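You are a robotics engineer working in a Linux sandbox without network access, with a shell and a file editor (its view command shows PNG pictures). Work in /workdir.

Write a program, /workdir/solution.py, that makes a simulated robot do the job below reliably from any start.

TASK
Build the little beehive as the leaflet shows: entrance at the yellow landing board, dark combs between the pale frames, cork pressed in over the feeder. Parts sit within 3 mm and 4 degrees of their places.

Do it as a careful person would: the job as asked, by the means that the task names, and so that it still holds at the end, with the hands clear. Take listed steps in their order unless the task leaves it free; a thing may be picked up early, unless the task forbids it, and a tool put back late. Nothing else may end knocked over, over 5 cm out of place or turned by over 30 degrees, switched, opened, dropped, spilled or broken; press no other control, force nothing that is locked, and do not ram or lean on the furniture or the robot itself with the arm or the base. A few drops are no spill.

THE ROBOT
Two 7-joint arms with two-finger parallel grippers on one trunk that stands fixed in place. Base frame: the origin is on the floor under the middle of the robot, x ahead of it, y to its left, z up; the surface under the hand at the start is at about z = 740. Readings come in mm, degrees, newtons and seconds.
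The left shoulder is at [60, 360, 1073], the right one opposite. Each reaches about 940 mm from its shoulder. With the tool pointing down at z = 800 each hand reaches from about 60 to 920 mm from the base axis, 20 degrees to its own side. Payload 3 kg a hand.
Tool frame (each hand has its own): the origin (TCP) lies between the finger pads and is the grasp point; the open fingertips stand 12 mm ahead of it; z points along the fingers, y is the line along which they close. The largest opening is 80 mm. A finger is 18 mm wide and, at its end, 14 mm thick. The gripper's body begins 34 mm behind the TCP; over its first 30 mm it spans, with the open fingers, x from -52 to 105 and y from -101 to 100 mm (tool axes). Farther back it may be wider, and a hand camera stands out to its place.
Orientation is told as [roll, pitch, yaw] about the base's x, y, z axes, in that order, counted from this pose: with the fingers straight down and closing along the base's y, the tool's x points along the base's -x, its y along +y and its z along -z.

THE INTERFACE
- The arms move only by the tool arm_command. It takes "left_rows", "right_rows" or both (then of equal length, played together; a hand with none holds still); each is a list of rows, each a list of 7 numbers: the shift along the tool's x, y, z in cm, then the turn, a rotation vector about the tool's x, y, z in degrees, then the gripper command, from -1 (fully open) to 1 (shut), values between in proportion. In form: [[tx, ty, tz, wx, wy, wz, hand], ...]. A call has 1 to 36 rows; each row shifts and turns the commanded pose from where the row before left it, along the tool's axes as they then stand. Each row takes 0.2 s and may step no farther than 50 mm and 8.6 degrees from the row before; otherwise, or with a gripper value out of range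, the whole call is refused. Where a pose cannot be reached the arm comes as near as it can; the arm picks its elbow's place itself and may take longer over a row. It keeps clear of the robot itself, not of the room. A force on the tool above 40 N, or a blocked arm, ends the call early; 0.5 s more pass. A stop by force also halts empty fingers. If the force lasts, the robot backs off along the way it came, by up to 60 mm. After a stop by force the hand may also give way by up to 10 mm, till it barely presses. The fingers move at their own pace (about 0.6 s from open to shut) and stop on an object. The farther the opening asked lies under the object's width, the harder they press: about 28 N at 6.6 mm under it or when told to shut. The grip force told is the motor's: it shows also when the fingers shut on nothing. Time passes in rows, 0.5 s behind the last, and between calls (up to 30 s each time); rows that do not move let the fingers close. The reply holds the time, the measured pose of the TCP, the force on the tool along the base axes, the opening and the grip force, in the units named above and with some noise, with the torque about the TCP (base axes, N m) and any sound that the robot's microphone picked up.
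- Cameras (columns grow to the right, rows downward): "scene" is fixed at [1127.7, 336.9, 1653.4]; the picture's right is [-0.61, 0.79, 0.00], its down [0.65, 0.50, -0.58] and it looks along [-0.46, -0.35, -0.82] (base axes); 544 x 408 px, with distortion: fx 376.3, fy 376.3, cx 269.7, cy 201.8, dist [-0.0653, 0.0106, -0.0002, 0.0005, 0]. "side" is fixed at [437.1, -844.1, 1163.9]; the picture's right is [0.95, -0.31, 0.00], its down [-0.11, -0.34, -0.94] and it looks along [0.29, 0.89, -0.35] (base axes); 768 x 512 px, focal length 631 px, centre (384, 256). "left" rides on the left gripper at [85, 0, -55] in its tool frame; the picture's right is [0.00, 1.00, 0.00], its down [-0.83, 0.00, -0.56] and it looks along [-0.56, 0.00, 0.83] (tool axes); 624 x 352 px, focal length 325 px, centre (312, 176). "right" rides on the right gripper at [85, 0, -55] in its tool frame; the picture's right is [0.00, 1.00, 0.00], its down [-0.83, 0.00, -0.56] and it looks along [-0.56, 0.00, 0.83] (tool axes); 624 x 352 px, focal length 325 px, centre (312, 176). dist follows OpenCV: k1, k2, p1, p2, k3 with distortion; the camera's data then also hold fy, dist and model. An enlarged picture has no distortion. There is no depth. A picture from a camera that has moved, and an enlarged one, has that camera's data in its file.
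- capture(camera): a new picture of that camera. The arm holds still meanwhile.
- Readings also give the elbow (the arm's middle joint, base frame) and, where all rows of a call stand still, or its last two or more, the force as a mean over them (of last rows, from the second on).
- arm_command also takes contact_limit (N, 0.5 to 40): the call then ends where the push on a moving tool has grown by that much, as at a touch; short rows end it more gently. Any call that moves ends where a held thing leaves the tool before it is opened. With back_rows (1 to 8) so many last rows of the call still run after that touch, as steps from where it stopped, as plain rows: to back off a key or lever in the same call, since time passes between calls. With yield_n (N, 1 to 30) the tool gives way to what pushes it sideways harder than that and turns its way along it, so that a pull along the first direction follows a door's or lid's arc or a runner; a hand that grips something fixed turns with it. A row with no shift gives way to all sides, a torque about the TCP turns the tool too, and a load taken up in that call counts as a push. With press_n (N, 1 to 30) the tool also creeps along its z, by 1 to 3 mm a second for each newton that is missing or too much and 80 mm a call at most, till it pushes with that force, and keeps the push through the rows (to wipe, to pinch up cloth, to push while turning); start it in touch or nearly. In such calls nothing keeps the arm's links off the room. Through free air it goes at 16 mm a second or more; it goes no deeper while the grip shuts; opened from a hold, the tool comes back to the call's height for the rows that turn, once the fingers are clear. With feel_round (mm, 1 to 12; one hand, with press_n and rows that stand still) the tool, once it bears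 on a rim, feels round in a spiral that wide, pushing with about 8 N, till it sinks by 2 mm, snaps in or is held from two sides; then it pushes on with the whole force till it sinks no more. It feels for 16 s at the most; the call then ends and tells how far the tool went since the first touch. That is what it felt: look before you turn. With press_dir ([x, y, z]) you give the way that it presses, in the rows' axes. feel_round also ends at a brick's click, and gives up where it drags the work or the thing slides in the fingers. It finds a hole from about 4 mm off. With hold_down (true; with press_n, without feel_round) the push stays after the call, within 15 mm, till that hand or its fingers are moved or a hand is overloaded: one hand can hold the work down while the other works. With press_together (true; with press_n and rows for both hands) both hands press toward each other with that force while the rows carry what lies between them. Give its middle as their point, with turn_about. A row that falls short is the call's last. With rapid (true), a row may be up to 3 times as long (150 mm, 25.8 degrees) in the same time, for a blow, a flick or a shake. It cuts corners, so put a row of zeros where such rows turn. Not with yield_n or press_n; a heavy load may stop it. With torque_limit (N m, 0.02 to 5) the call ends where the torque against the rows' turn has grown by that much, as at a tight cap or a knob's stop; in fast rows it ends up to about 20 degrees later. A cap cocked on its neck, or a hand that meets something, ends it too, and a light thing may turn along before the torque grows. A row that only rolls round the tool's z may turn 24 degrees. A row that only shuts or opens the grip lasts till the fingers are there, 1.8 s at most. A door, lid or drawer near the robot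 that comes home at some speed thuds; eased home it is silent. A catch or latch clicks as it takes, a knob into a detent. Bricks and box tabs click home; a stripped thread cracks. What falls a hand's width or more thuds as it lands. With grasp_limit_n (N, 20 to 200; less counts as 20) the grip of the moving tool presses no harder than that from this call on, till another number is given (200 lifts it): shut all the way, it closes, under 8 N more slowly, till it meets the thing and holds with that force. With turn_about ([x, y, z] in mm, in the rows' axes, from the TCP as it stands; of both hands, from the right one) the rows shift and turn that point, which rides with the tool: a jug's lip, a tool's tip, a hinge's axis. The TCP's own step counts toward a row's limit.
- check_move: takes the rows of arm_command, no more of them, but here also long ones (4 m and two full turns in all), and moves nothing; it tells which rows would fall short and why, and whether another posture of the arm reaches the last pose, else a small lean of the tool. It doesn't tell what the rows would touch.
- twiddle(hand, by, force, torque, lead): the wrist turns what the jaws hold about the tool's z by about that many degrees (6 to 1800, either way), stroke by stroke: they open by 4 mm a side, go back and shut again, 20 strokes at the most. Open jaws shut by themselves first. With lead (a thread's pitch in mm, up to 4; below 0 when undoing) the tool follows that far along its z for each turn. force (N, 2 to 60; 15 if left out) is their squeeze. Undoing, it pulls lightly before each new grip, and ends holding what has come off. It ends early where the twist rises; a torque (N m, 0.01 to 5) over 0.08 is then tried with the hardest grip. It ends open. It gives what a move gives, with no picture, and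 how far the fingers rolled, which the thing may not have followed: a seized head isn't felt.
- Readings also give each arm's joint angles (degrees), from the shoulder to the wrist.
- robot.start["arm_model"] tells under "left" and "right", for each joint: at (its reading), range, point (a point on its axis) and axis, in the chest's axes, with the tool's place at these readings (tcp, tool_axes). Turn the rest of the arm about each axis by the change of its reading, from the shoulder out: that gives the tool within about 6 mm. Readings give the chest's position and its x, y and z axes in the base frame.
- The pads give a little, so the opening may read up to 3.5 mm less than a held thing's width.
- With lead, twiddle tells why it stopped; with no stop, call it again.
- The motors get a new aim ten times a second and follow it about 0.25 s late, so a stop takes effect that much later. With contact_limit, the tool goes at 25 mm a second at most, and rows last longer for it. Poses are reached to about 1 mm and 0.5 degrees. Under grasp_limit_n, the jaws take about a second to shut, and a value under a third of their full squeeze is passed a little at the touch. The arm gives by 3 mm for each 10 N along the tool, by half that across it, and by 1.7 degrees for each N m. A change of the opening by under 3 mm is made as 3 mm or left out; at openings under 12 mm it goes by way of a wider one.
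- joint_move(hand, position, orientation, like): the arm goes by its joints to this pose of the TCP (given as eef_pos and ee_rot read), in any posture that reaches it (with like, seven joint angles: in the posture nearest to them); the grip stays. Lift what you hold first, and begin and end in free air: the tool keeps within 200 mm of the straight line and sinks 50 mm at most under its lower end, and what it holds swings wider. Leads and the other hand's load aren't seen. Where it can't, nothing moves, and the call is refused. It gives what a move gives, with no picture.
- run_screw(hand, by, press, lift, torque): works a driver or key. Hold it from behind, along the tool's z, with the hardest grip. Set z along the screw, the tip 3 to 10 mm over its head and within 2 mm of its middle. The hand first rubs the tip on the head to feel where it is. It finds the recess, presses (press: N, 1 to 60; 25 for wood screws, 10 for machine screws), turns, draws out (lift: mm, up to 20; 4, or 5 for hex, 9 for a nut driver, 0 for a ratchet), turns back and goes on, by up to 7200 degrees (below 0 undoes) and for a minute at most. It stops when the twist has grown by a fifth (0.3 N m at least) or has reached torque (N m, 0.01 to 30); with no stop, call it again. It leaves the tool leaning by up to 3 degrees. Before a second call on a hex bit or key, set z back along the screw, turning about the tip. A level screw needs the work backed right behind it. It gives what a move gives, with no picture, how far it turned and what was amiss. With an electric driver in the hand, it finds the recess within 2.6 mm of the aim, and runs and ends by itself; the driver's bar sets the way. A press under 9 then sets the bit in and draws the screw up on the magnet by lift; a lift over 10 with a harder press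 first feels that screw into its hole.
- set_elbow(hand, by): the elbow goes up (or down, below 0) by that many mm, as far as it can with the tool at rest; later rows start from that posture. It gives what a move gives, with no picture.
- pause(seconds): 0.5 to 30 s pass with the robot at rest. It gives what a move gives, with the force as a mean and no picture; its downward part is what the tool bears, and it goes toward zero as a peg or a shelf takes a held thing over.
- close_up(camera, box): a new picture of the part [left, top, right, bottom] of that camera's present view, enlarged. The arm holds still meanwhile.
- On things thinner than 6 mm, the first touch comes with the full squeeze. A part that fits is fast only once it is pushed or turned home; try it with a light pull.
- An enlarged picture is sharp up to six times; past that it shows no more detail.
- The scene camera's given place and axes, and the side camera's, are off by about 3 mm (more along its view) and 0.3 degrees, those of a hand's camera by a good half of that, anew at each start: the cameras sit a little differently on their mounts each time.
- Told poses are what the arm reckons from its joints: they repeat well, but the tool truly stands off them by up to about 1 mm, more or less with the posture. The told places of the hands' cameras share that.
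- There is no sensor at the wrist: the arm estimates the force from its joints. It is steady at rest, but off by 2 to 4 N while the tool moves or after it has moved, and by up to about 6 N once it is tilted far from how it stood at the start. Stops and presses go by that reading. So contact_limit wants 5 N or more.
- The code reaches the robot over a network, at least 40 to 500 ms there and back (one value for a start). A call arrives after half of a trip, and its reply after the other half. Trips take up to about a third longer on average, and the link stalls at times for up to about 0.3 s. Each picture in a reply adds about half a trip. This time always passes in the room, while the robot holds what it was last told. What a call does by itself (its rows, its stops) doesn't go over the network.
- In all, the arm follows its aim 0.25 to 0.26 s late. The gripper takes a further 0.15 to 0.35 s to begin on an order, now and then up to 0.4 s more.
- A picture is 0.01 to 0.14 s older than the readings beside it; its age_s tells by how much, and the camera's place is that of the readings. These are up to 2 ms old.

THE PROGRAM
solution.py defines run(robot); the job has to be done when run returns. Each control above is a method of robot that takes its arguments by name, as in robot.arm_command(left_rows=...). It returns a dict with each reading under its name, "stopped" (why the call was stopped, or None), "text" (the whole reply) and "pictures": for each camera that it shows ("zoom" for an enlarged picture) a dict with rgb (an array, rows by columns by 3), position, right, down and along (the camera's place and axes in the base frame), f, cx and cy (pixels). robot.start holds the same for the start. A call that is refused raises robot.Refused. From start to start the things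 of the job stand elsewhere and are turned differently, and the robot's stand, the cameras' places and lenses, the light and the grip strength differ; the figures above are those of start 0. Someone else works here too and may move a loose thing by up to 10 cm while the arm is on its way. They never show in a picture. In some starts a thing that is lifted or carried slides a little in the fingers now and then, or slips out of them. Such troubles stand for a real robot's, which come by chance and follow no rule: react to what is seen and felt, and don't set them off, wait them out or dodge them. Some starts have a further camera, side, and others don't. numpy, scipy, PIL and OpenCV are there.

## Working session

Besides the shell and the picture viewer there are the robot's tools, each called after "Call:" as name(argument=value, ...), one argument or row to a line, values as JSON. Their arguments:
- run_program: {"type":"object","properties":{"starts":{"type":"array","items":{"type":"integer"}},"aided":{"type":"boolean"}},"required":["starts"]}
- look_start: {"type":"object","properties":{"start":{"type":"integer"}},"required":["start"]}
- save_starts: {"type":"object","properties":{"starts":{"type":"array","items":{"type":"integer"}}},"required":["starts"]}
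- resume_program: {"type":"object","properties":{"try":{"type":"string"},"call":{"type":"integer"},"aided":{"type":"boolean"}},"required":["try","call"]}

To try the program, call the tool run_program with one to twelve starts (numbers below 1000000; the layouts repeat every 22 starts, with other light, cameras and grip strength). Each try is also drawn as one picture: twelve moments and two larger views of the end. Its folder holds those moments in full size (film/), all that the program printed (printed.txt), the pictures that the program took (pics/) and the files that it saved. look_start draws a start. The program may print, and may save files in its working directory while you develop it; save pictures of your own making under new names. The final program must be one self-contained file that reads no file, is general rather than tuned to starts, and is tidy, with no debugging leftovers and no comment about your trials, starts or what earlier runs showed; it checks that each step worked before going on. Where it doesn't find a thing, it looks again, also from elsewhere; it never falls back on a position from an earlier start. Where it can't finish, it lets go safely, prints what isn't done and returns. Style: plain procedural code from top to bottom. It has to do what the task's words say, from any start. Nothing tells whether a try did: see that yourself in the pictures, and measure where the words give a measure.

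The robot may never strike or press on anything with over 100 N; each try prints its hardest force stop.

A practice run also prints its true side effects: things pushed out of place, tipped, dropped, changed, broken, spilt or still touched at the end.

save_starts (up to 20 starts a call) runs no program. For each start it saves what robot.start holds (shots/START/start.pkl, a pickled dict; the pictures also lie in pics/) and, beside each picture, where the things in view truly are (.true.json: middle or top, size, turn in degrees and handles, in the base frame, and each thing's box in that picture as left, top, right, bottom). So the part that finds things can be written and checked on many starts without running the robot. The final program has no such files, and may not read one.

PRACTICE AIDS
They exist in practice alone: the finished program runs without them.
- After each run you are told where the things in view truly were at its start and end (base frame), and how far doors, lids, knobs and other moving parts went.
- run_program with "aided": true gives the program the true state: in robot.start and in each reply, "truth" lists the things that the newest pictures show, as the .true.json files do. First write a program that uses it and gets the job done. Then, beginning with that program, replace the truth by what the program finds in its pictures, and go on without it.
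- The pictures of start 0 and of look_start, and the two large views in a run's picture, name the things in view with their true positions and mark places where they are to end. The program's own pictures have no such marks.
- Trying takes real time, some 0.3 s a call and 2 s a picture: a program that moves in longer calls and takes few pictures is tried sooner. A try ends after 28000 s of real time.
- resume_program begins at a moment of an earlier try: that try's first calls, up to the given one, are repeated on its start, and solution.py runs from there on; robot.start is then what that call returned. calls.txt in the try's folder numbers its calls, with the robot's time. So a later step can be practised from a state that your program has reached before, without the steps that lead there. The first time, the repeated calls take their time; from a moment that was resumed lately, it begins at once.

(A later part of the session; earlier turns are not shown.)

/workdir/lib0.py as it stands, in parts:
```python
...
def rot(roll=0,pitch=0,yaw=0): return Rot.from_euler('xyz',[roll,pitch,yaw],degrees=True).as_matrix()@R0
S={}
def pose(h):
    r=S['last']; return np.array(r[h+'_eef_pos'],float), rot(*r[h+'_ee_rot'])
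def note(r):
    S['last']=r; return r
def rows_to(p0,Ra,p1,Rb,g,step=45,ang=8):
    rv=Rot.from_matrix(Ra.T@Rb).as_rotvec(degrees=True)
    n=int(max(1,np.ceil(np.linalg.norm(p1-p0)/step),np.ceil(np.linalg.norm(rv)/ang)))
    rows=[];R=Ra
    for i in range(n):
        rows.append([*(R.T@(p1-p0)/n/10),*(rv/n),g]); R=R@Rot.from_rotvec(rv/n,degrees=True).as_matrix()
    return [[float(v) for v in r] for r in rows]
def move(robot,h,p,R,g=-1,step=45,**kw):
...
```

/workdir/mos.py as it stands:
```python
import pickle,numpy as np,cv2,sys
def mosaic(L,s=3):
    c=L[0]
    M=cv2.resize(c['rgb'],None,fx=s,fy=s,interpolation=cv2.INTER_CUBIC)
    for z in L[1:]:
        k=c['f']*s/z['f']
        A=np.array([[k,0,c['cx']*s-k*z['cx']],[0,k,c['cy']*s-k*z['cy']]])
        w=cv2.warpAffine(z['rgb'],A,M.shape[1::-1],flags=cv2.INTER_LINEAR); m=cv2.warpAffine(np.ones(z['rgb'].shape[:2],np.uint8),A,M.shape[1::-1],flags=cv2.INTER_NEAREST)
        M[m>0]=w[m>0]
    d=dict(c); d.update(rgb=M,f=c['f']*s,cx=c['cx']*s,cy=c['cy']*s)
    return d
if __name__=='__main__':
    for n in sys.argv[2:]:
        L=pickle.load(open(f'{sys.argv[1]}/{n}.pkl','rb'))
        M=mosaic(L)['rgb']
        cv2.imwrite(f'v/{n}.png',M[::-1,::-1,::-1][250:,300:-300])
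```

Call:
resume_program(
  try="006_start0",
  call=42,
  aided=true,
)

```text
start 0: the program ran to its end; ended at 161 s after 105 calls; force stops 1, the hardest at 40 N; side effects: hive roof is still touched; picture: runs/007_start0/film.png
truly, at the start (base frame, mm): hive floor middle [846.0, 10.0, 802.0], turned -96.0 degrees; long wall middle [729.0, 327.0, 802.0], turned 115.0 degrees; long wall middle [777.0, 349.0, 802.0], turned 115.0 degrees; entrance wall middle [638.0, 285.0, 802.0], turned -65.0 degrees; vent wall middle [685.0, 307.0, 802.0], turned -65.0 degrees; foundation frame middle [616.0, -391.0, 794.0], turned -5.0 degrees; comb frame middle [628.0, -241.0, 794.0], turned -5.0 degrees; comb frame middle [632.0, -191.0, 794.0], turned -5.0 degrees; foundation frame middle [620.0, -341.0, 794.0], turned -5.0 degrees; frame feeder middle [624.0, -291.0, 794.0], turned -5.0 degrees; inner cover middle [644.0, 11.0, 757.0], turned -82.0 degrees; hive roof middle [828.0, -302.0, 780.0], turned -90.0 degrees; cork middle [705.0, 164.0, 752.0], turned -85.0 degrees; slotted stand middle [709.0, 318.0, 754.0], turned -65.0 degrees; slotted stand middle [624.0, -291.0, 754.0], turned -5.0 degrees
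truly, at the end (base frame, mm): hive floor middle [670.0, 15.0, 802.0], turned -90.0 degrees; long wall middle [729.0, 327.0, 802.0], turned 115.0 degrees; long wall middle [777.0, 349.0, 802.0], turned 115.0 degrees; entrance wall middle [638.0, 285.0, 802.0], turned -65.0 degrees; vent wall middle [686.0, 307.0, 802.0], turned -65.0 degrees; foundation frame middle [616.0, -391.0, 794.0], turned -5.0 degrees; comb frame middle [628.0, -241.0, 794.0], turned -5.0 degrees; comb frame middle [632.0, -191.0, 794.0], turned -5.0 degrees; foundation frame middle [620.0, -341.0, 794.0], turned -5.0 degrees; frame feeder middle [624.0, -291.0, 794.0], turned -5.0 degrees; inner cover middle [660.0, 570.0, 757.0], turned 0.0 degrees; hive roof middle [620.0, -202.0, 1215.0], turned -90.0 degrees; cork middle [705.0, 164.0, 752.0], turned -85.0 degrees; slotted stand middle [709.0, 318.0, 754.0], turned -65.0 degrees
 50.1 None t 114.2 []
left move [660 569 767] err [ 0.4 -1.1  0.1] [ 0.   0.  -0.3] F [-1.0, 0.3, 0.0] w 50.1 None t 116.0 []
grip 1 25.5 27.2 [-1.1, -0.8, 0.3] 117.4
left move [ 660  569 1000] err [-1.   0.4  1. ] [ 0.  -0.1  0.3] F [-1.0, -1.0, -0.7] w 25.5 None t 119.2 []
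left move [ 600  200 1200] err [-1.4  0.5 -0.2] [ 0.   0.  -0.1] F [-1.2, -0.5, -1.0] w 25.5 None t 121.8 []
right move [ 558.5  -35.1 1156.6] err [-1.6 -1.  -0.4] [ 0.08 -0.11  0.02] F [-1.7, 3.4, 0.1] w 80.1 None t 125.8 []
right move [ 600 -450 1100] err [-0.3  0.6  0.6] [ 0.   0.1 -0.2] F [0.5, -1.2, 0.3] w 80.1 None t 132.0 []
left move [ 660  569 1000] err [0.7 0.2 0.1] [-0.2 -0.1 -0.2] F [-1.8, -1.4, -1.4] w 25.5 None t 134.6 []
left move [660.  569.  767.5] err [-0.7  0.8  0. ] [-0.2 -0.1 -0.1] F [-2.6, -0.3, -0.9] w 25.8 None t 136.4 []
grip -0.25 49.8 0.1 [-2.9, 0.4, 0.2] 137.6
left move [ 660  569 1000] err [ 0.7 -2.1  0.9] [0.4 0.  0.4] F [-1.0, -0.2, -1.0] w 49.8 None t 139.4 []
right move [ 828 -302  900] err [-0.8 -0.2 -0.2] [-0.1 -0.   0.1] F [-0.5, 0.7, 0.1] w 40.0 None t 143.2 []
right move [ 828 -302  815] err [ 0.3 -0.4  0.5] [-0.1 -0.   0.1] F [-0.3, -1.0, 0.7] w 40.0 None t 144.4 []
grip 1 16.0 27.8 [0.4, -0.8, 1.0] 145.8
right move [ 828 -302  900] err [-0.2  0.1 -0.2] [-0.1 -0.   0.1] F [-0.2, -1.3, -3.1] w 16.0 None t 147.0 []
right move [ 620 -200 1250] err [-0.5 -1.5  0.3] [0.2 0.  0.1] F [1.2, -1.1, -2.6] w 16.0 None t 149.6 []
time: 151.2
left_eef_pos: [660.6, 567.4, 1000.2]
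left_ee_rot: [0.0, -0.4, 90.4]
left_contact_force: [-1.8, -0.2, 0.4]
left_mean force: [-1.72, -0.17, 0.44]
left_wrist_torque: [0.05, -0.27, -0.08]
left_gripper_width: 49.8
left_grip_force: 0.2
left_joint angles: [43.2, 68.3, -91.2, 99.0, 68.1, 87.5, 34.9]
left_elbow: [330.0, 220.0, 1191.1]
right_eef_pos: [619.9, -201.5, 1250.2]
right_ee_rot: [-0.1, -0.3, 90.0]
right_contact_force: [0.7, -0.9, -2.9]
right_mean force: [0.66, -0.87, -2.88]
right_wrist_torque: [0.26, 0.36, -0.18]
right_gripper_width: 16.0
right_grip_force: 28.5
right_joint angles: [17.6, 4.7, -2.0, 86.3, 0.4, 88.9, -74.4]
right_elbow: [164.2, -330.1, 1381.1]
chest position: [0.2, -0.0, 1072.8]
chest axes: [[1.0, 0.0, -0.0001], [0.0, 1.0, 0.0], [0.0001, 0.0, 1.0]]
stops so far: 1, the hardest at 40 N
left move [ 600  400 1000] err [-0.8  0.3 -0.2] [-0.06 -0.21 -0.3 ] F [-0.9, -0.6, 0.5] w 79.8 None t 156.2 []
left move [ 572.    72.2 1094.3] err [ 0.6 -0.8  1. ] [-0.25  0.26 -0.18] F [-2.3, -1.6, 3.3] w 79.8 None t 159.0 []
```

```bash
cd /workdir; grep "move" runs/007_start0/printed.txt | head -34 | cut -c1-260; python3 mos.py runs/007_start0 u0 u1 w0; python3 - <<'E'
import pickle,cv2,numpy as np
ims=[pickle.load(open(f'/workdir/runs/007_start0/{n}.pkl','rb'))[1]['rgb'][::-1,::-1,::-1] for n in ('p0','p1','k0')]
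ims.append(pickle.load(open(f'/workdir/runs/006_start0/c0.pkl','rb'))[0]['rgb'][::-1,::-1,::-1])
cv2.imwrite('/workdir/v/m.png',np.vstack([np.hstack(ims[:2]),np.hstack(ims[2:])]))
E
```

```text
right move [ 450 -550 1100] err [0.7 1.1 0. ] [0. 0. 0.] F [0.0, -1.5, 0.2] w 80.1 None t 45.4 []
left move [ 600.5  100.9 1100.1] err [0. 0. 0.] [0. 0. 0.] F [-1.2, -1.3, -0.4] w 80.1 None t 46.4 []
left move [ 631.6   91.  1000. ] err [ 0.   0.4 -0.7] [0.18 0.1  0.12] F [-0.3, -2.2, -0.3] w 80.1 None t 47.8 []
left move [631.6  91.  928.6] err [ 0.3 -0.4  0.1] [-0.19  0.    0.08] F [-0.3, -1.6, 1.2] w 80.1 None t 48.8 []
left move [ 631.9   90.6 1000. ] err [ 0.2 -0.3  1.1] [ 0.09 -0.2   0.06] F [-1.3, -1.1, 0.5] w 80.1 None t 51.5 []
left move [ 607.2   85.  1000. ] err [-0.4  1.   0.4] [-0.15 -0.16 -0.01] F [-2.1, 0.2, -0.6] w 80.1 None t 55.2 []
left move [607.2  85.  933.6] err [-0.8 -0.2 -1.2] [ 0.28  0.1  -0.2 ] F [-1.2, 0.5, 0.2] w 80.1 None t 56.2 []
left move [ 606.4   84.8 1000. ] err [ 0.3 -0.1 -0.4] [-0.09 -0.03 -0.  ] F [-0.4, -2.3, -1.0] w 80.1 None t 59.0 []
left move [ 636.1    0.  1037.6] err [0.8 0.1 1.3] [-0.   0.   0.1] F [-1.1, -0.4, 0.0] w 80.1 None t 62.5 []
left move [ 636.1    0.  1037.6] err [-0.5 -0.7 -0.7] [ 0.   0.  -0.2] F [-1.4, -0.9, 0.2] w 80.1 None t 63.3 []
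left move [ 6.3560e+02 -7.0000e-01  1.0369e+03] err [0. 0. 0.] [0. 0. 0.] F [-1.3, -0.8, 0.2] w 80.1 None t 66.3 []
left move [ 670.   -69.4 1028.6] err [ 0.3  0.2 -0.4] [0.3  0.1  0.29] F [-1.7, -0.9, 0.1] w 80.1 None t 69.5 []
left move [ 670.   -69.4 1028.6] err [0.2 0.5 0.8] [-0.5   0.2   0.18] F [-2.0, -1.0, 0.6] w 80.1 None t 70.3 []
left move [ 670.2  -68.9 1029.4] err [ 0.   0.1 -0.1] [0.1 0.  0. ] F [-2.2, -0.8, 0.6] w 80.1 None t 73.5 []
left move [ 670.    69.4 1028.6] err [ 5.0e-01 -1.2e+02 -1.0e-01] [  -0.26   -0.77 -155.62] F [-0.8, -0.9, -0.3] w 80.1 None t 75.1 []
left move [ 670.    69.4 1028.6] err [ 4.000e-01 -1.204e+02 -1.000e-01] [   0.39   -0.49 -155.68] F [-1.4, -0.8, 0.0] w 80.1 None t 75.9 []
left move [ 670.4  -51.  1028.5] err [0. 0. 0.] [0. 0. 0.] F [-1.5, -0.8, -0.1] w 80.1 None t 78.9 []
left move [ 608.9   61.1 1021.8] err [-0.4  0.4  0.4] [-0.35  0.35 -0.41] F [-2.0, -0.9, 1.2] w 80.1 None t 83.5 []
left move [ 608.9   61.1 1021.8] err [-0.4  0.4  0.5] [-0.07 -0.07  0.3 ] F [-1.8, -1.4, 1.1] w 80.1 None t 84.3 []
left move [ 608.5   61.5 1022.3] err [ 0.   0.1 -1. ] [0. 0. 0.] F [-1.0, -1.3, 1.0] w 80.1 None t 87.4 []
left move [ 608.9  -61.1 1021.8] err [ 0.5 -0.2 -0.2] [ 0.57 -0.14  0.2 ] F [-1.8, 0.0, 0.5] w 80.1 None t 90.4 []
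left move [ 608.9  -61.1 1021.8] err [-0.2 -0.4  0. ] [-0.42  0.28 -0.  ] F [-2.0, -0.8, 1.4] w 80.1 None t 91.2 []
left move [ 608.7  -61.5 1021.8] err [-0.1  0.   0.1] [0. 0. 0.] F [-2.0, -0.7, 1.3] w 80.1 None t 94.3 []
left move [ 677.8  303.1 1000. ] err [ 0.9 -0.1  1.1] [ 0.09  0.04 -0.17] F [-1.3, -1.2, 0.3] w 80.1 None t 96.7 []
left move [677.8 303.1 938.6] err [-0.1  0.6 -0. ] [ 0.22 -0.01  0.05] F [-2.4, 0.4, 1.1] w 80.1 None t 97.7 []
left move [ 677.7  303.7 1000. ] err [0.6 0.5 0.5] [0. 0. 0.] F [-2.1, 1.3, -0.5] w 80.1 None t 100.9 []
left move [ 691.8  238.6 1000. ] err [ 0.1 -0.7 -0.5] [-0.11  0.07 -0.25] F [-1.4, -2.7, 0.0] w 80.1 None t 104.5 []
left move [691.8 238.6 836.7] err [ 0.6  1.3 17.8] [ 0.82 -0.03  0.29] F [-1.3, -1.3, 3.9] w 80.1 stopped in row 4 (left hand): the force on the tool passed its limit at 40 N (the readings are from after the stop); the commanded pose is now the measured one t 
left move [ 692.4  239.9 1000. ] err [0.2 1.3 0.7] [-0.57 -0.19  0.05] F [-1.5, -1.1, -0.5] w 80.1 None t 109.2 []
left move [ 660  569 1000] err [ 1.8 -0.6 -1.8] [-0.1  0.4 -0.1] F [-0.3, -1.3, -0.9] w 50.1 None t 114.2 []
left move [660 569 767] err [ 0.4 -1.1  0.1] [ 0.   0.  -0.3] F [-1.0, 0.3, 0.0] w 50.1 None t 116.0 []
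left move [ 660  569 1000] err [-1.   0.4  1. ] [ 0.  -0.1  0.3] F [-1.0, -1.0, -0.7] w 25.5 None t 119.2 []
left move [ 600  200 1200] err [-1.4  0.5 -0.2] [ 0.   0.  -0.1] F [-1.2, -0.5, -1.0] w 25.5 None t 121.8 []
right move [ 558.5  -35.1 1156.6] err [-1.6 -1.  -0.4] [ 0.08 -0.11  0.02] F [-1.7, 3.4, 0.1] w 80.1 None t 125.8 []
```

View /workdir/v/m.png

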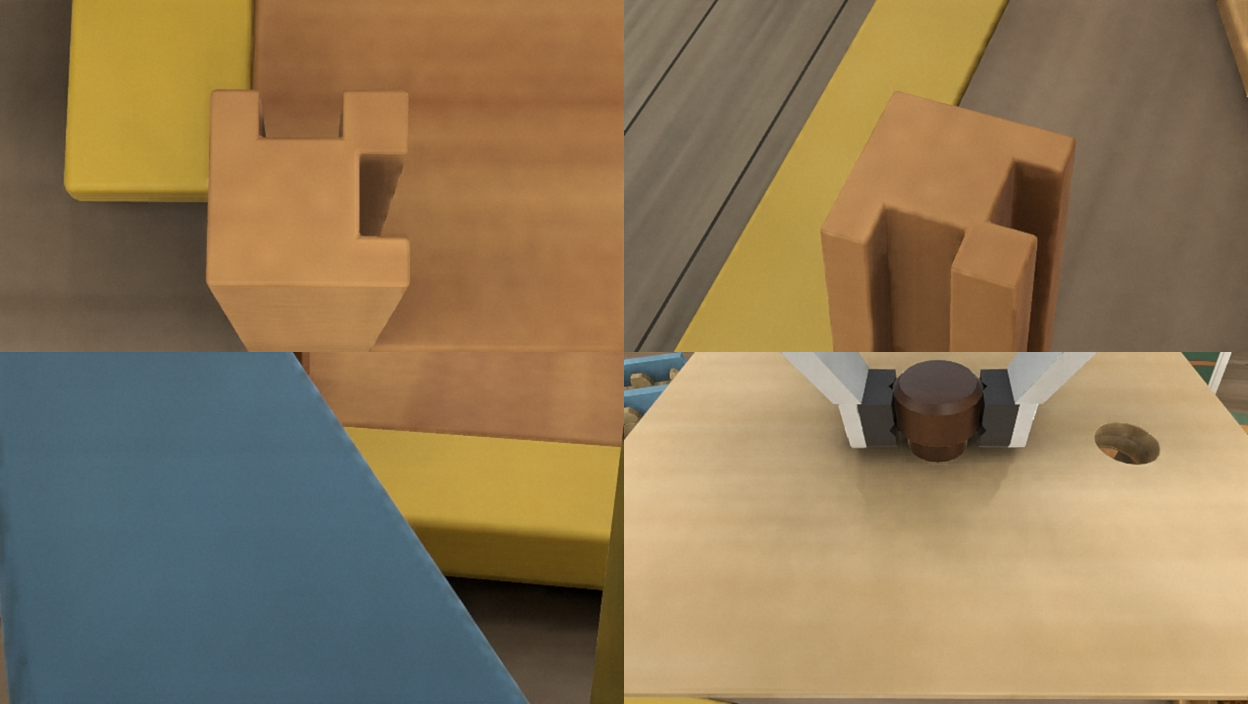

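View /workdir/v/u0.png

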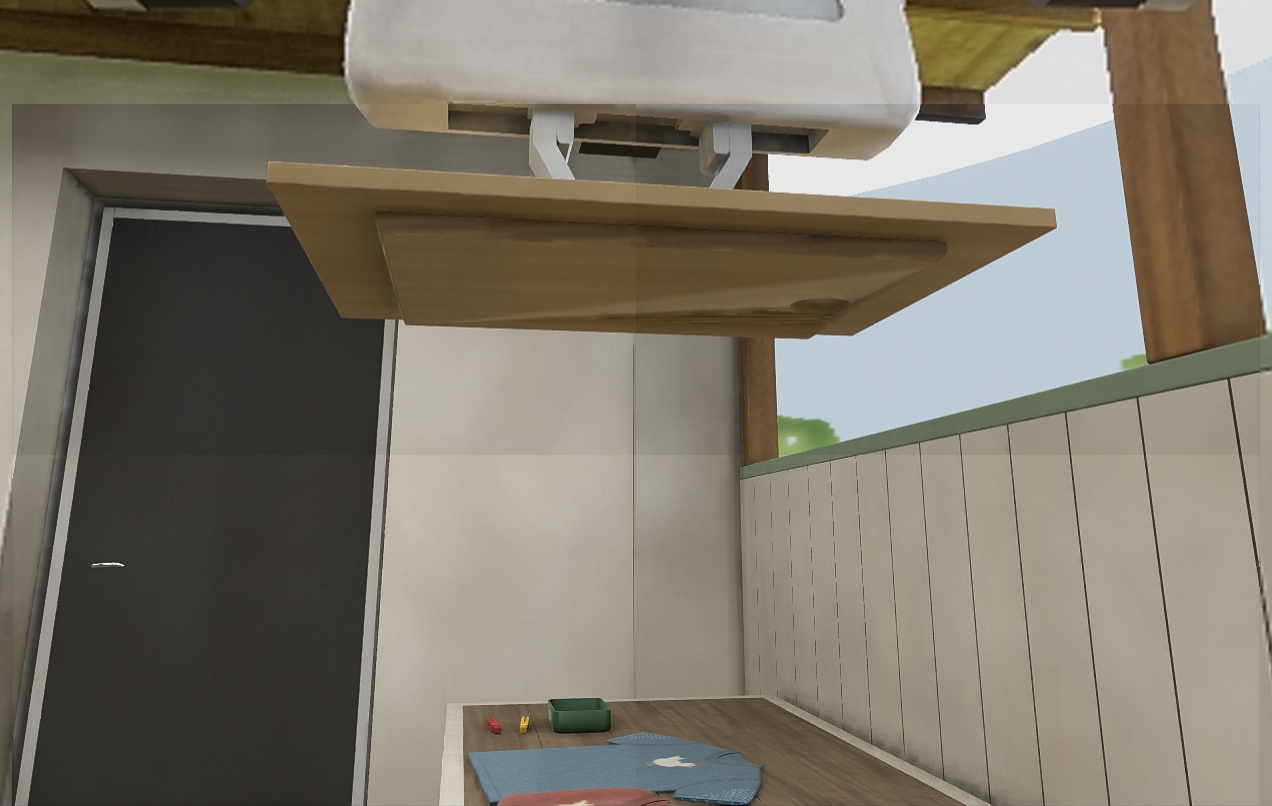

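View /workdir/v/u1.png

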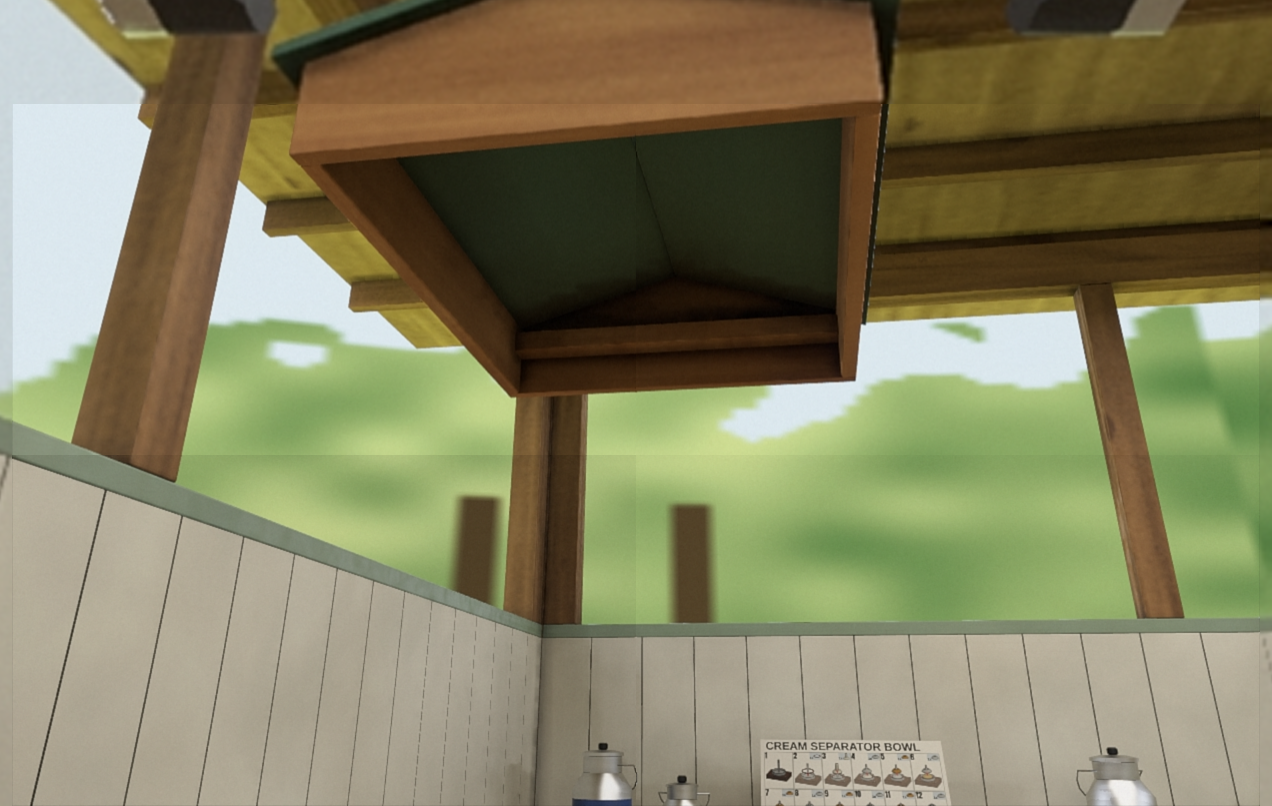

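```bash
cd /workdir
cat lib0.py > solution.py; cat >> solution.py <<'E'
def run(robot):
    note(robot.start)
    move(robot,'right',[450,-550,1100],rot())
    h='left'
    cmd=list(pose(h))
    def go(p,R,step=45,tail=0,**kw):
        rows=rows_to(cmd[0],cmd[1],np.array(p,float),R,-1,step)+[[0,0,0,0,0,0,-1]]*tail
        note(robot.arm_command(left_rows=rows,**kw)); cmd[:]=[np.array(p,float),R]
    def show(tag,p,R):
        q,Rq=pose(h); print(tag,np.round(q-p,1),np.round(Rot.from_matrix(Rq@R.T).as_rotvec(degrees=True),2),S['last']['time'],S['last']['left_contact_force'])
    for p,R in (([730,0,980],rot(0,0,90)),([600,0,980],rot(0,0,-80)),([665,-96,980],rot(0,0,0))):
        p=np.array(p,float)
        go(p,R); show('move',p,R)
        for i in range(4):
            note(robot.pause(seconds=0.5)); show(' pause',p,R)
        for i in range(4):
            q,Rq=pose(h)
            go(cmd[0]+p-q,R@Rq.T@cmd[1],tail=3); show(' corr',p,R)
        for i in range(4):
            p=p+[0.3,0,0]; go(cmd[0]+[0.3,0,0],cmd[1],tail=2); show(' step x',p,R)
        for i in range(4):
            p=p+[0,-0.3,0]; go(cmd[0]+[0,-0.3,0],cmd[1],tail=2); show(' step y',p,R)
        for i in range(3):
            p=p+[0,0,-3]; go(cmd[0]+[0,0,-3],cmd[1],step=1,contact_limit=5); show(' down',p,R)
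E
```

```text
(no output)
```

Call:
run_program(
  starts=[0],
  aided=true,
)

```text
start 0: the program ran to its end; ended at 85 s after 61 calls; force stops 0; side effects: none; picture: runs/008_start0/film.png
truly, at the start (base frame, mm): hive floor middle [846.0, 10.0, 802.0], turned -96.0 degrees; long wall middle [729.0, 327.0, 802.0], turned 115.0 degrees; long wall middle [777.0, 349.0, 802.0], turned 115.0 degrees; entrance wall middle [638.0, 285.0, 802.0], turned -65.0 degrees; vent wall middle [685.0, 307.0, 802.0], turned -65.0 degrees; foundation frame middle [616.0, -391.0, 794.0], turned -5.0 degrees; comb frame middle [628.0, -241.0, 794.0], turned -5.0 degrees; comb frame middle [632.0, -191.0, 794.0], turned -5.0 degrees; foundation frame middle [620.0, -341.0, 794.0], turned -5.0 degrees; frame feeder middle [624.0, -291.0, 794.0], turned -5.0 degrees; inner cover middle [644.0, 11.0, 757.0], turned -82.0 degrees; hive roof middle [828.0, -302.0, 780.0], turned -90.0 degrees; cork middle [705.0, 164.0, 752.0], turned -85.0 degrees; slotted stand middle [709.0, 318.0, 754.0], turned -65.0 degrees; slotted stand middle [624.0, -291.0, 754.0], turned -5.0 degrees
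truly, at the end (base frame, mm): hive floor middle [846.0, 10.0, 802.0], turned -96.0 degrees; long wall middle [729.0, 327.0, 802.0], turned 115.0 degrees; long wall middle [777.0, 349.0, 802.0], turned 115.0 degrees; entrance wall middle [638.0, 285.0, 802.0], turned -65.0 degrees; vent wall middle [685.0, 307.0, 802.0], turned -65.0 degrees; foundation frame middle [616.0, -391.0, 794.0], turned -5.0 degrees; comb frame middle [628.0, -241.0, 794.0], turned -5.0 degrees; comb frame middle [632.0, -191.0, 794.0], turned -5.0 degrees; foundation frame middle [620.0, -341.0, 794.0], turned -5.0 degrees; frame feeder middle [624.0, -291.0, 794.0], turned -5.0 degrees; inner cover middle [644.0, 11.0, 757.0], turned -82.0 degrees; hive roof middle [828.0, -302.0, 780.0], turned -90.0 degrees; cork middle [705.0, 164.0, 752.0], turned -85.0 degrees; slotted stand middle [624.0, -291.0, 754.0], turned -5.0 degrees; leaflet middle [1073.0, -95.0, 873.0], turned -86.0 degrees
  ] 35.2 [-0.9, -0.4, 0.8]
 pause [ 0.1 -0.3 -0.5] [-0.1  -0.02  0.  ] 36.4 [-1.0, -0.5, 0.8]
 pause [ 0.1 -0.3 -0.5] [-0.1  -0.02  0.  ] 37.5 [-0.9, -0.3, 0.8]
 pause [ 0.1 -0.3 -0.5] [-0.1  -0.02  0.  ] 38.6 [-1.0, -0.3, 0.8]
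 corr [-0.1 -0.2  0.5] [-0.1  -0.02  0.  ] 40.0 [-1.1, -0.3, 0.2]
 corr [ 0.3 -0.  -0.5] [-0.1  -0.02  0.  ] 41.4 [-1.3, -0.1, 0.3]
 corr [0.  0.4 0.2] [0.26 0.25 0.  ] 42.8 [-1.3, -1.2, 0.1]
 corr [-0.1  0.6  0.3] [-0.1  -0.02  0.  ] 44.2 [-1.5, -0.9, 0.0]
 step x [ 0.1 -0.1  0.3] [-0.1  -0.02  0.  ] 45.5 [-2.1, -1.0, 0.7]
 step x [-0.2 -0.1  0.4] [-0.1  -0.02  0.  ] 46.7 [-1.9, -1.2, 0.6]
 step x [-0.5 -0.1  0.4] [-0.1  -0.02  0.  ] 48.0 [-1.9, -1.1, 0.8]
 step x [-0.8 -0.1  0.4] [-0.1  -0.02  0.  ] 49.3 [-2.0, -1.0, 0.6]
 step y [-0.2 -0.5  0.3] [-0.1  -0.02  0.  ] 50.5 [-0.9, -1.0, 0.0]
 step y [-0.1 -0.2  0.4] [-0.1  -0.02  0.  ] 51.7 [-0.9, -1.0, 0.0]
 step y [-0.1  0.1  0.4] [-0.1  -0.02  0.  ] 52.9 [-1.1, -1.0, 0.1]
 step y [-0.1  0.4  0.4] [-0.1  -0.02  0.  ] 54.2 [-1.0, -1.0, -0.1]
 down [0.  0.1 0.5] [-0.1  -0.02  0.  ] 55.4 [-0.8, -1.2, 0.1]
 down [0.  0.1 0.2] [-0.1  -0.02  0.  ] 56.7 [-0.4, -1.0, 0.3]
 down [-0.1  0.   0.4] [-0.2  -0.03 -0.  ] 57.9 [-0.7, -0.5, 1.0]
move [-0.4  0.   0.1] [-0.2  0.2  0. ] 60.7 [-1.1, -0.2, -0.6]
 pause [-0.4 -0.2  0. ] [-0.2  0.1 -0.2] 61.8 [-1.1, -0.2, -0.6]
 pause [-0.4 -0.2  0.1] [-0.2  0.1 -0.2] 63.0 [-1.0, -0.2, -0.6]
 pause [-0.4 -0.2  0. ] [-0.2  0.1 -0.2] 64.1 [-0.8, -0.2, -0.4]
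 pause [-0.4 -0.2  0.1] [-0.2  0.1 -0.2] 65.2 [-1.0, -0.2, -0.4]
 corr [0.2 0.2 0.2] [ 0.1 -0.3  0.3] 66.6 [-1.1, -0.7, -0.5]
 corr [ 0.  -0.1 -0.1] [-0.2  0.1 -0.2] 68.0 [-1.3, -0.7, -0.2]
 corr [ 0.  -0.2 -0.2] [0.2 0.4 0.3] 69.4 [-1.6, -0.6, 0.0]
 corr [-0.1 -0.2 -0.2] [ 0.1 -0.3 -0.2] 70.9 [-1.8, -0.7, 0.4]
 step x [-0.4 -0.2 -0.2] [ 0.1 -0.3 -0.2] 72.1 [-1.7, -0.8, 0.5]
 step x [ 0.1 -0.3  0.4] [ 0.1 -0.3 -0.2] 73.5 [-1.6, 0.3, -0.1]
 step x [-0.2 -0.3  0.3] [ 0.1 -0.3 -0.2] 74.7 [-1.9, 0.2, -0.2]
 step x [-0.5 -0.3  0.3] [ 0.1 -0.3 -0.2] 75.9 [-1.7, 0.2, -0.2]
 step y [-0.5  0.   0.3] [ 0.1 -0.3 -0.2] 77.2 [-1.6, 0.2, -0.1]
 step y [ 0.1 -0.5  0.1] [ 0.1 -0.3 -0.2] 78.4 [-1.5, 0.1, -0.3]
 step y [ 0.1 -0.2  0.2] [ 0.1 -0.3 -0.2] 79.6 [-1.3, 0.3, -0.1]
 step y [0.1 0.1 0.2] [ 0.1 -0.3 -0.2] 80.8 [-1.5, 0.2, -0.3]
 down [ 0.3  0.2 -0.3] [ 0.1 -0.3 -0.2] 82.0 [-0.8, 0.1, -0.3]
 down [ 0.7 -0.  -0.3] [ 0.1 -0.3 -0.2] 83.3 [-0.2, 0.2, -0.9]
 down [ 0.6 -0.2  0.4] [ 0.1 -0.3 -0.2] 84.5 [-0.3, 0.5, -0.3]
```

```bash
cd /workdir
cat > core.py <<'E'
import cv2
import numpy as np
from scipy.spatial.transform import Rotation

TABLE = 740.0


# ---------------------------------------------------------------- poses (4 x 4, mm)

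def pose(place=(0, 0, 0), roll=0.0, pitch=0.0, yaw=0.0):
    T = np.eye(4)
    T[:3, :3] = Rotation.from_euler("xyz", [roll, pitch, yaw], degrees=True).as_matrix()
    T[:3, 3] = place
    return T


def shift(x=0.0, y=0.0, z=0.0):
    return pose((x, y, z))


def twist(step):
    """The pose given by a shift (mm) and a rotation vector (degrees)."""
    T = np.eye(4)
    T[:3, :3] = Rotation.from_rotvec(step[3:], degrees=True).as_matrix()
    T[:3, 3] = step[:3]
    return T


def untwist(T):
    return np.r_[T[:3, 3], Rotation.from_matrix(T[:3, :3]).as_rotvec(degrees=True)]


def apply(T, points):
    return np.asarray(points, float) @ T[:3, :3].T + T[:3, 3]


def heading(T):
    return np.degrees(np.arctan2(T[1, 0], T[0, 0]))


def wrap(angle, period=360.0):
    return (angle + period / 2) % period - period / 2


inv = np.linalg.inv
norm = np.linalg.norm


# ---------------------------------------------------------------- shapes

def prism(outline, low, high, axis=2):
    """Edges and bounding planes of an outline drawn out along an axis (planes: if it is convex)."""
    across = [k for k in range(3) if k != axis]
    rings = np.zeros((2, len(outline), 3))
    rings[:, :, across] = outline
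    rings[:, :, axis] = [[low], [high]]
    after = np.roll(rings, -1, axis=1)
    edges = np.concatenate([np.stack([rings[1], after[1]], 1), np.stack([rings[0], after[0]], 1),
                            np.stack([rings[0], rings[1]], 1)])
    way = np.eye(3)[axis]
    normals = np.cross(after[0] - rings[0], way)
    normals /= norm(normals, axis=1, keepdims=True)
    normals *= np.sign(((rings[0] - rings[0].mean(0)) * normals).sum(1))[:, None]
    planes = np.r_[np.c_[normals, (normals * rings[0]).sum(1)], [[*way, high], [*-way, -low]]]
    return edges, planes


def box(x, y, z):
    return prism([(x[0], y[0]), (x[1], y[0]), (x[1], y[1]), (x[0], y[1])], min(z), max(z))


def both(half, middle=0.0):
    return middle - half, middle + half


def ring(radius, x=0.0, sides=20):
    angles = np.arange(sides) * 2 * np.pi / sides
    return np.c_[x + radius * np.cos(angles), radius * np.sin(angles)]


def shape(edges, solids, pitch=3.0):
    """Points along the edges with their directions, and the convex solids that hide things."""
    points, ways = [], []
    for a, b in np.concatenate(edges):
        count = max(1, round(norm(b - a) / pitch))
        points += [a + (b - a) * (k + 0.5) / count for k in range(count)]
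        ways += [(b - a) / norm(b - a)] * count
    return {"points": np.array(points), "ways": np.array(ways), "solids": solids}


def hidden(points, eye, solids):
    """Which of the points lie in or behind one of the solids, seen from the eye."""
    covered = np.zeros(len(points), bool)
    for planes in solids:
        out_point = points @ planes[:, :3].T - planes[:, 3] + 0.15
        out_eye = planes[:, :3] @ eye - planes[:, 3] + 0.15
        with np.errstate(divide="ignore", invalid="ignore"):
            cut = out_point / (out_point - out_eye)
        enter = np.where(out_point > 0, np.where(out_eye > 0, 2, cut), 0).max(1)
        leave = np.where((out_point <= 0) & (out_eye > 0), cut, 1).min(1)
        covered |= enter < leave
    return covered
E
cat > dev.py <<'E'
import pickle
from core import *
def view_of(pic):
    T=np.eye(4); T[:3,:3]=np.c_[pic['right'],pic['down'],pic['along']]; T[:3,3]=pic['position']
    U,_,V=np.linalg.svd(T[:3,:3]); T[:3,:3]=U@V
    img=np.log(cv2.GaussianBlur(pic['rgb'].astype(np.float32),(0,0),0.7)+20)
    return dict(told=T,f=pic['f'],c=np.array([pic['cx'],pic['cy']])-0.5,img=img,rgb=pic['rgb'])
def pix(v,Pc): return v['c']+v['f']*Pc[...,:2]/Pc[...,2:]
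def sample(img,u): 
    u=u.astype(np.float32); return cv2.remap(img,u[...,0],u[...,1],cv2.INTER_LINEAR,borderMode=cv2.BORDER_REPLICATE)
def measure(v,C,T,sh,reach,others=()):
    M=inv(C)@T
    Pc=apply(M,sh['points']); ok=Pc[:,2]>20
    u=pix(v,Pc); h,w=v['img'].shape[:2]
    ok&=(u[:,0]>4)&(u[:,0]<w-5)&(u[:,1]>4)&(u[:,1]<h-5)
    idx=np.flatnonzero(ok)
    idx=idx[~hidden(sh['points'][idx],inv(M)[:3,3],sh['solids'])]
    for To,so in others:
        idx=idx[~hidden(apply(inv(To)@T,sh['points'][idx]),(inv(To)@C)[:3,3],so['solids'])]
    if len(idx)==0: return None
    u=u[idx]; t=pix(v,Pc[idx]+sh['ways'][idx]@M[:3,:3].T)-u
    t/=norm(t,axis=1,keepdims=True)+1e-9; n=t[:,::-1]*[1,-1]
    W=int(np.ceil(reach))+2; s=np.arange(-W,W+1.)
    prof=sum(sample(v['img'],u[:,None]+s[None,:,None]*n[:,None]+k*t[:,None]) for k in(-2,-1,0,1,2))/5
    g=norm(prof[:,2:]-prof[:,:-2],axis=2); s=s[1:-1]
    peak=(g[:,1:-1]>=g[:,:-2])&(g[:,1:-1]>g[:,2:])
    sc=np.where(peak,np.minimum(g[:,1:-1],0.3)*np.exp(-(s[1:-1]/reach)**2),0)
    k=sc.argmax(1)+1; r=np.arange(len(k)); a,b,c=g[r,k-1],g[r,k],g[r,k+1]
    off=s[k]+0.5*(a-c)/np.minimum(a-2*b+c,-1e-6)
    wt=np.clip((b-0.03)/0.12,0,1)*(sc.max(1)>0)
    return dict(idx=idx,u=u,n=n,at=u+np.clip(off,-W,W)[:,None]*n,w=wt,off=off)
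def draw(v,C,items,scale=2):
    im=cv2.resize(v['rgb'],None,fx=scale,fy=scale,interpolation=cv2.INTER_CUBIC)
    for T,sh in items:
        m=measure(v,C,T,sh,2,[(a,b) for a,b in items if a is not T])
        if m is None: continue
        for u,w,o in zip(m['u'],m['w'],m['off']):
            cv2.circle(im,tuple(int(x) for x in ((u+.5)*scale-.5)*16),16,(0,255,0) if w>.2 and abs(o)<1 else (255,0,255),-1,cv2.LINE_AA,4)
    return im
def ortho(v,C,T,w,h,res):
    a=(np.arange(int(w/res))+.5)*res-w/2; b=h/2-(np.arange(int(h/res))+.5)*res
    P=np.stack(np.broadcast_arrays(a[None,:],b[:,None],0.),-1)
    u=pix(v,apply(inv(C)@T,P)).astype(np.float32)
    return cv2.remap(v['rgb'],u[...,0],u[...,1],cv2.INTER_CUBIC)
def load(run,n): return [view_of(p) for p in pickle.load(open(f'/workdir/runs/{run}/{n}.pkl','rb'))]
def save(n,im): cv2.imwrite(f'/workdir/v/{n}.png',im[...,::-1])
def genfit(views,build,x0,prior,reaches=(8,6,4,3,2,2,1.5,1.5),mount0=np.zeros(6),mprior=(1.5,1.5,1.5,.2,.2,.2)):
    """build(x)->list of (T,shape) with a fixed number of points; returns x, mount"""
    x=np.r_[x0,mount0].astype(float); x00=x.copy(); pr=np.r_[prior,mprior]
    for reach in reaches:
        items=build(x[:-6]); ms=[]
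        for v in views:
            C=v['told']@twist(x[-6:])
            for i,(T,sh) in enumerate(items):
                m=measure(v,C,T,sh,reach*max(1,(v['f']/325)**.7),[it for j,it in enumerate(items) if j!=i])
                if m: ms.append((v,i,m))
        def res(x):
            it=build(x[:-6])
            return np.concatenate([((pix(v,apply(inv(v['told']@twist(x[-6:]))@it[i][0],it[i][1]['points'][m['idx']]))-m['at'])*m['n']).sum(1)/max(1,(v['f']/325)**.7) for v,i,m in ms])
        w0=np.concatenate([m['w'] for _,_,m in ms]); r=res(x)
        J=np.stack([(res(x+np.eye(len(x))[k]*1e-3)-r)/1e-3 for k in range(len(x))],1)
        d=np.zeros(len(x))
        for _ in range(6):
            w=w0/(1+((r+J@d)/(reach/4))**2)**2/4
            d=np.linalg.solve(J.T@(w[:,None]*J)+np.diag(1/pr**2),-J.T@(w*r)-(x-x00)/pr**2)
        x+=d
    print('rms',np.sqrt((w*r*r).sum()/w.sum()).round(3),'inl',((abs(r)<1)&(w0>.2)).mean().round(2),len(r))
    return x[:-6],x[-6:]
E
cat > fit_floor.py <<'E'
from dev import *
import core
_shape=core.shape
def fshape(edges,solids,n=None):
    E=np.concatenate(edges); 
    key=len(E)
    if key not in fshape.c: fshape.c[key]=[max(1,round(norm(b-a)/3)) for a,b in E]
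    P=np.concatenate([a+(b-a)*((np.arange(c)+.5)/c)[:,None] for (a,b),c in zip(E,fshape.c[key])])
    W=np.concatenate([np.tile((b-a)/norm(b-a),(c,1)) for (a,b),c in zip(E,fshape.c[key])])
    return dict(points=P,ways=W,solids=solids)
fshape.c={}
def floor(L=107,W=77,post=24,gc=11,gw=5.1,gd=6,H=125,zp=20,zb=8,lb=145,lw=40,lz=19):
    E=[];S=[]
    for sx in(-1,1):
        for sy in(-1,1):
            o=[(0,0),(post,0),(post,gc-gw),(post-gd,gc-gw),(post-gd,gc+gw),(post,gc+gw),(post,post),(gc+gw,post),(gc+gw,post-gd),(gc-gw,post-gd),(gc-gw,post),(0,post)]
            e=prism([(sx*(L-a),sy*(W-b)) for a,b in o],zp,H)[0]; E+=[e[:12],e[24:]]
            for a,b in(((0,post-gd),(0,post-gd)),((0,post),(0,gc-gw)),((0,gc-gw),(0,post)),((gc+gw,post),(gc+gw,post))):
                S.append(box(sx*(L-np.array(a)),sy*(W-np.array(b)),(zp-1,H))[1])
    for b in(box(both(L),both(W),(zb,zp)),box((-lb,-L),both(lw),(lz-8,lz))):
        E.append(b[0]);S.append(b[1])
    return fshape(E,S)
if __name__=='__main__':
    V=sum([load('007_start0',n) for n in('f0','f1','f2','f3','f4')],[])+load('006_start0','c2')
    sh=floor()
    x,m=genfit(V,lambda x:[(pose((x[0],x[1],x[2]),yaw=x[3]),sh)],[670,-4,740,-90],[9,9,1,3]); print(x.round(2),m.round(2))
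    d0=[107,77,24,11,5.1,6,125,20,8,145,40,19]
    x,m=genfit(V,lambda x:[(pose((x[0],x[1],x[2]),yaw=x[3]),floor(*x[4:]))],np.r_[x,d0],[9,9,1,3]+[3]*6+[.01]+[3]*5,reaches=(6,4,3,2,2,1.5),mount0=m); print(x.round(2),m.round(2))
    v=V[15]; save('m',draw(v,v['told']@twist(m),[(pose(x[:3],yaw=x[3]),floor(*x[4:]))],2.5))
E
time python3 fit_floor.py
```

```text
rms 0.216 inl 0.86 16922
[670.68  -4.12 739.57 -90.24] [ 1.14  2.1  -4.78  0.1  -0.14 -0.03]
rms 0.178 inl 0.87 17029
[670.72  -4.15 740.17 -90.2  107.14  77.1   23.74  10.9    4.96   5.85
 125.    18.46   9.68 145.58  45.02  18.4 ] [ 0.56  2.32 -6.09  0.09 -0.02  0.02]
real	0m3.436s
user	0m3.984s
sys	0m0.210s
```

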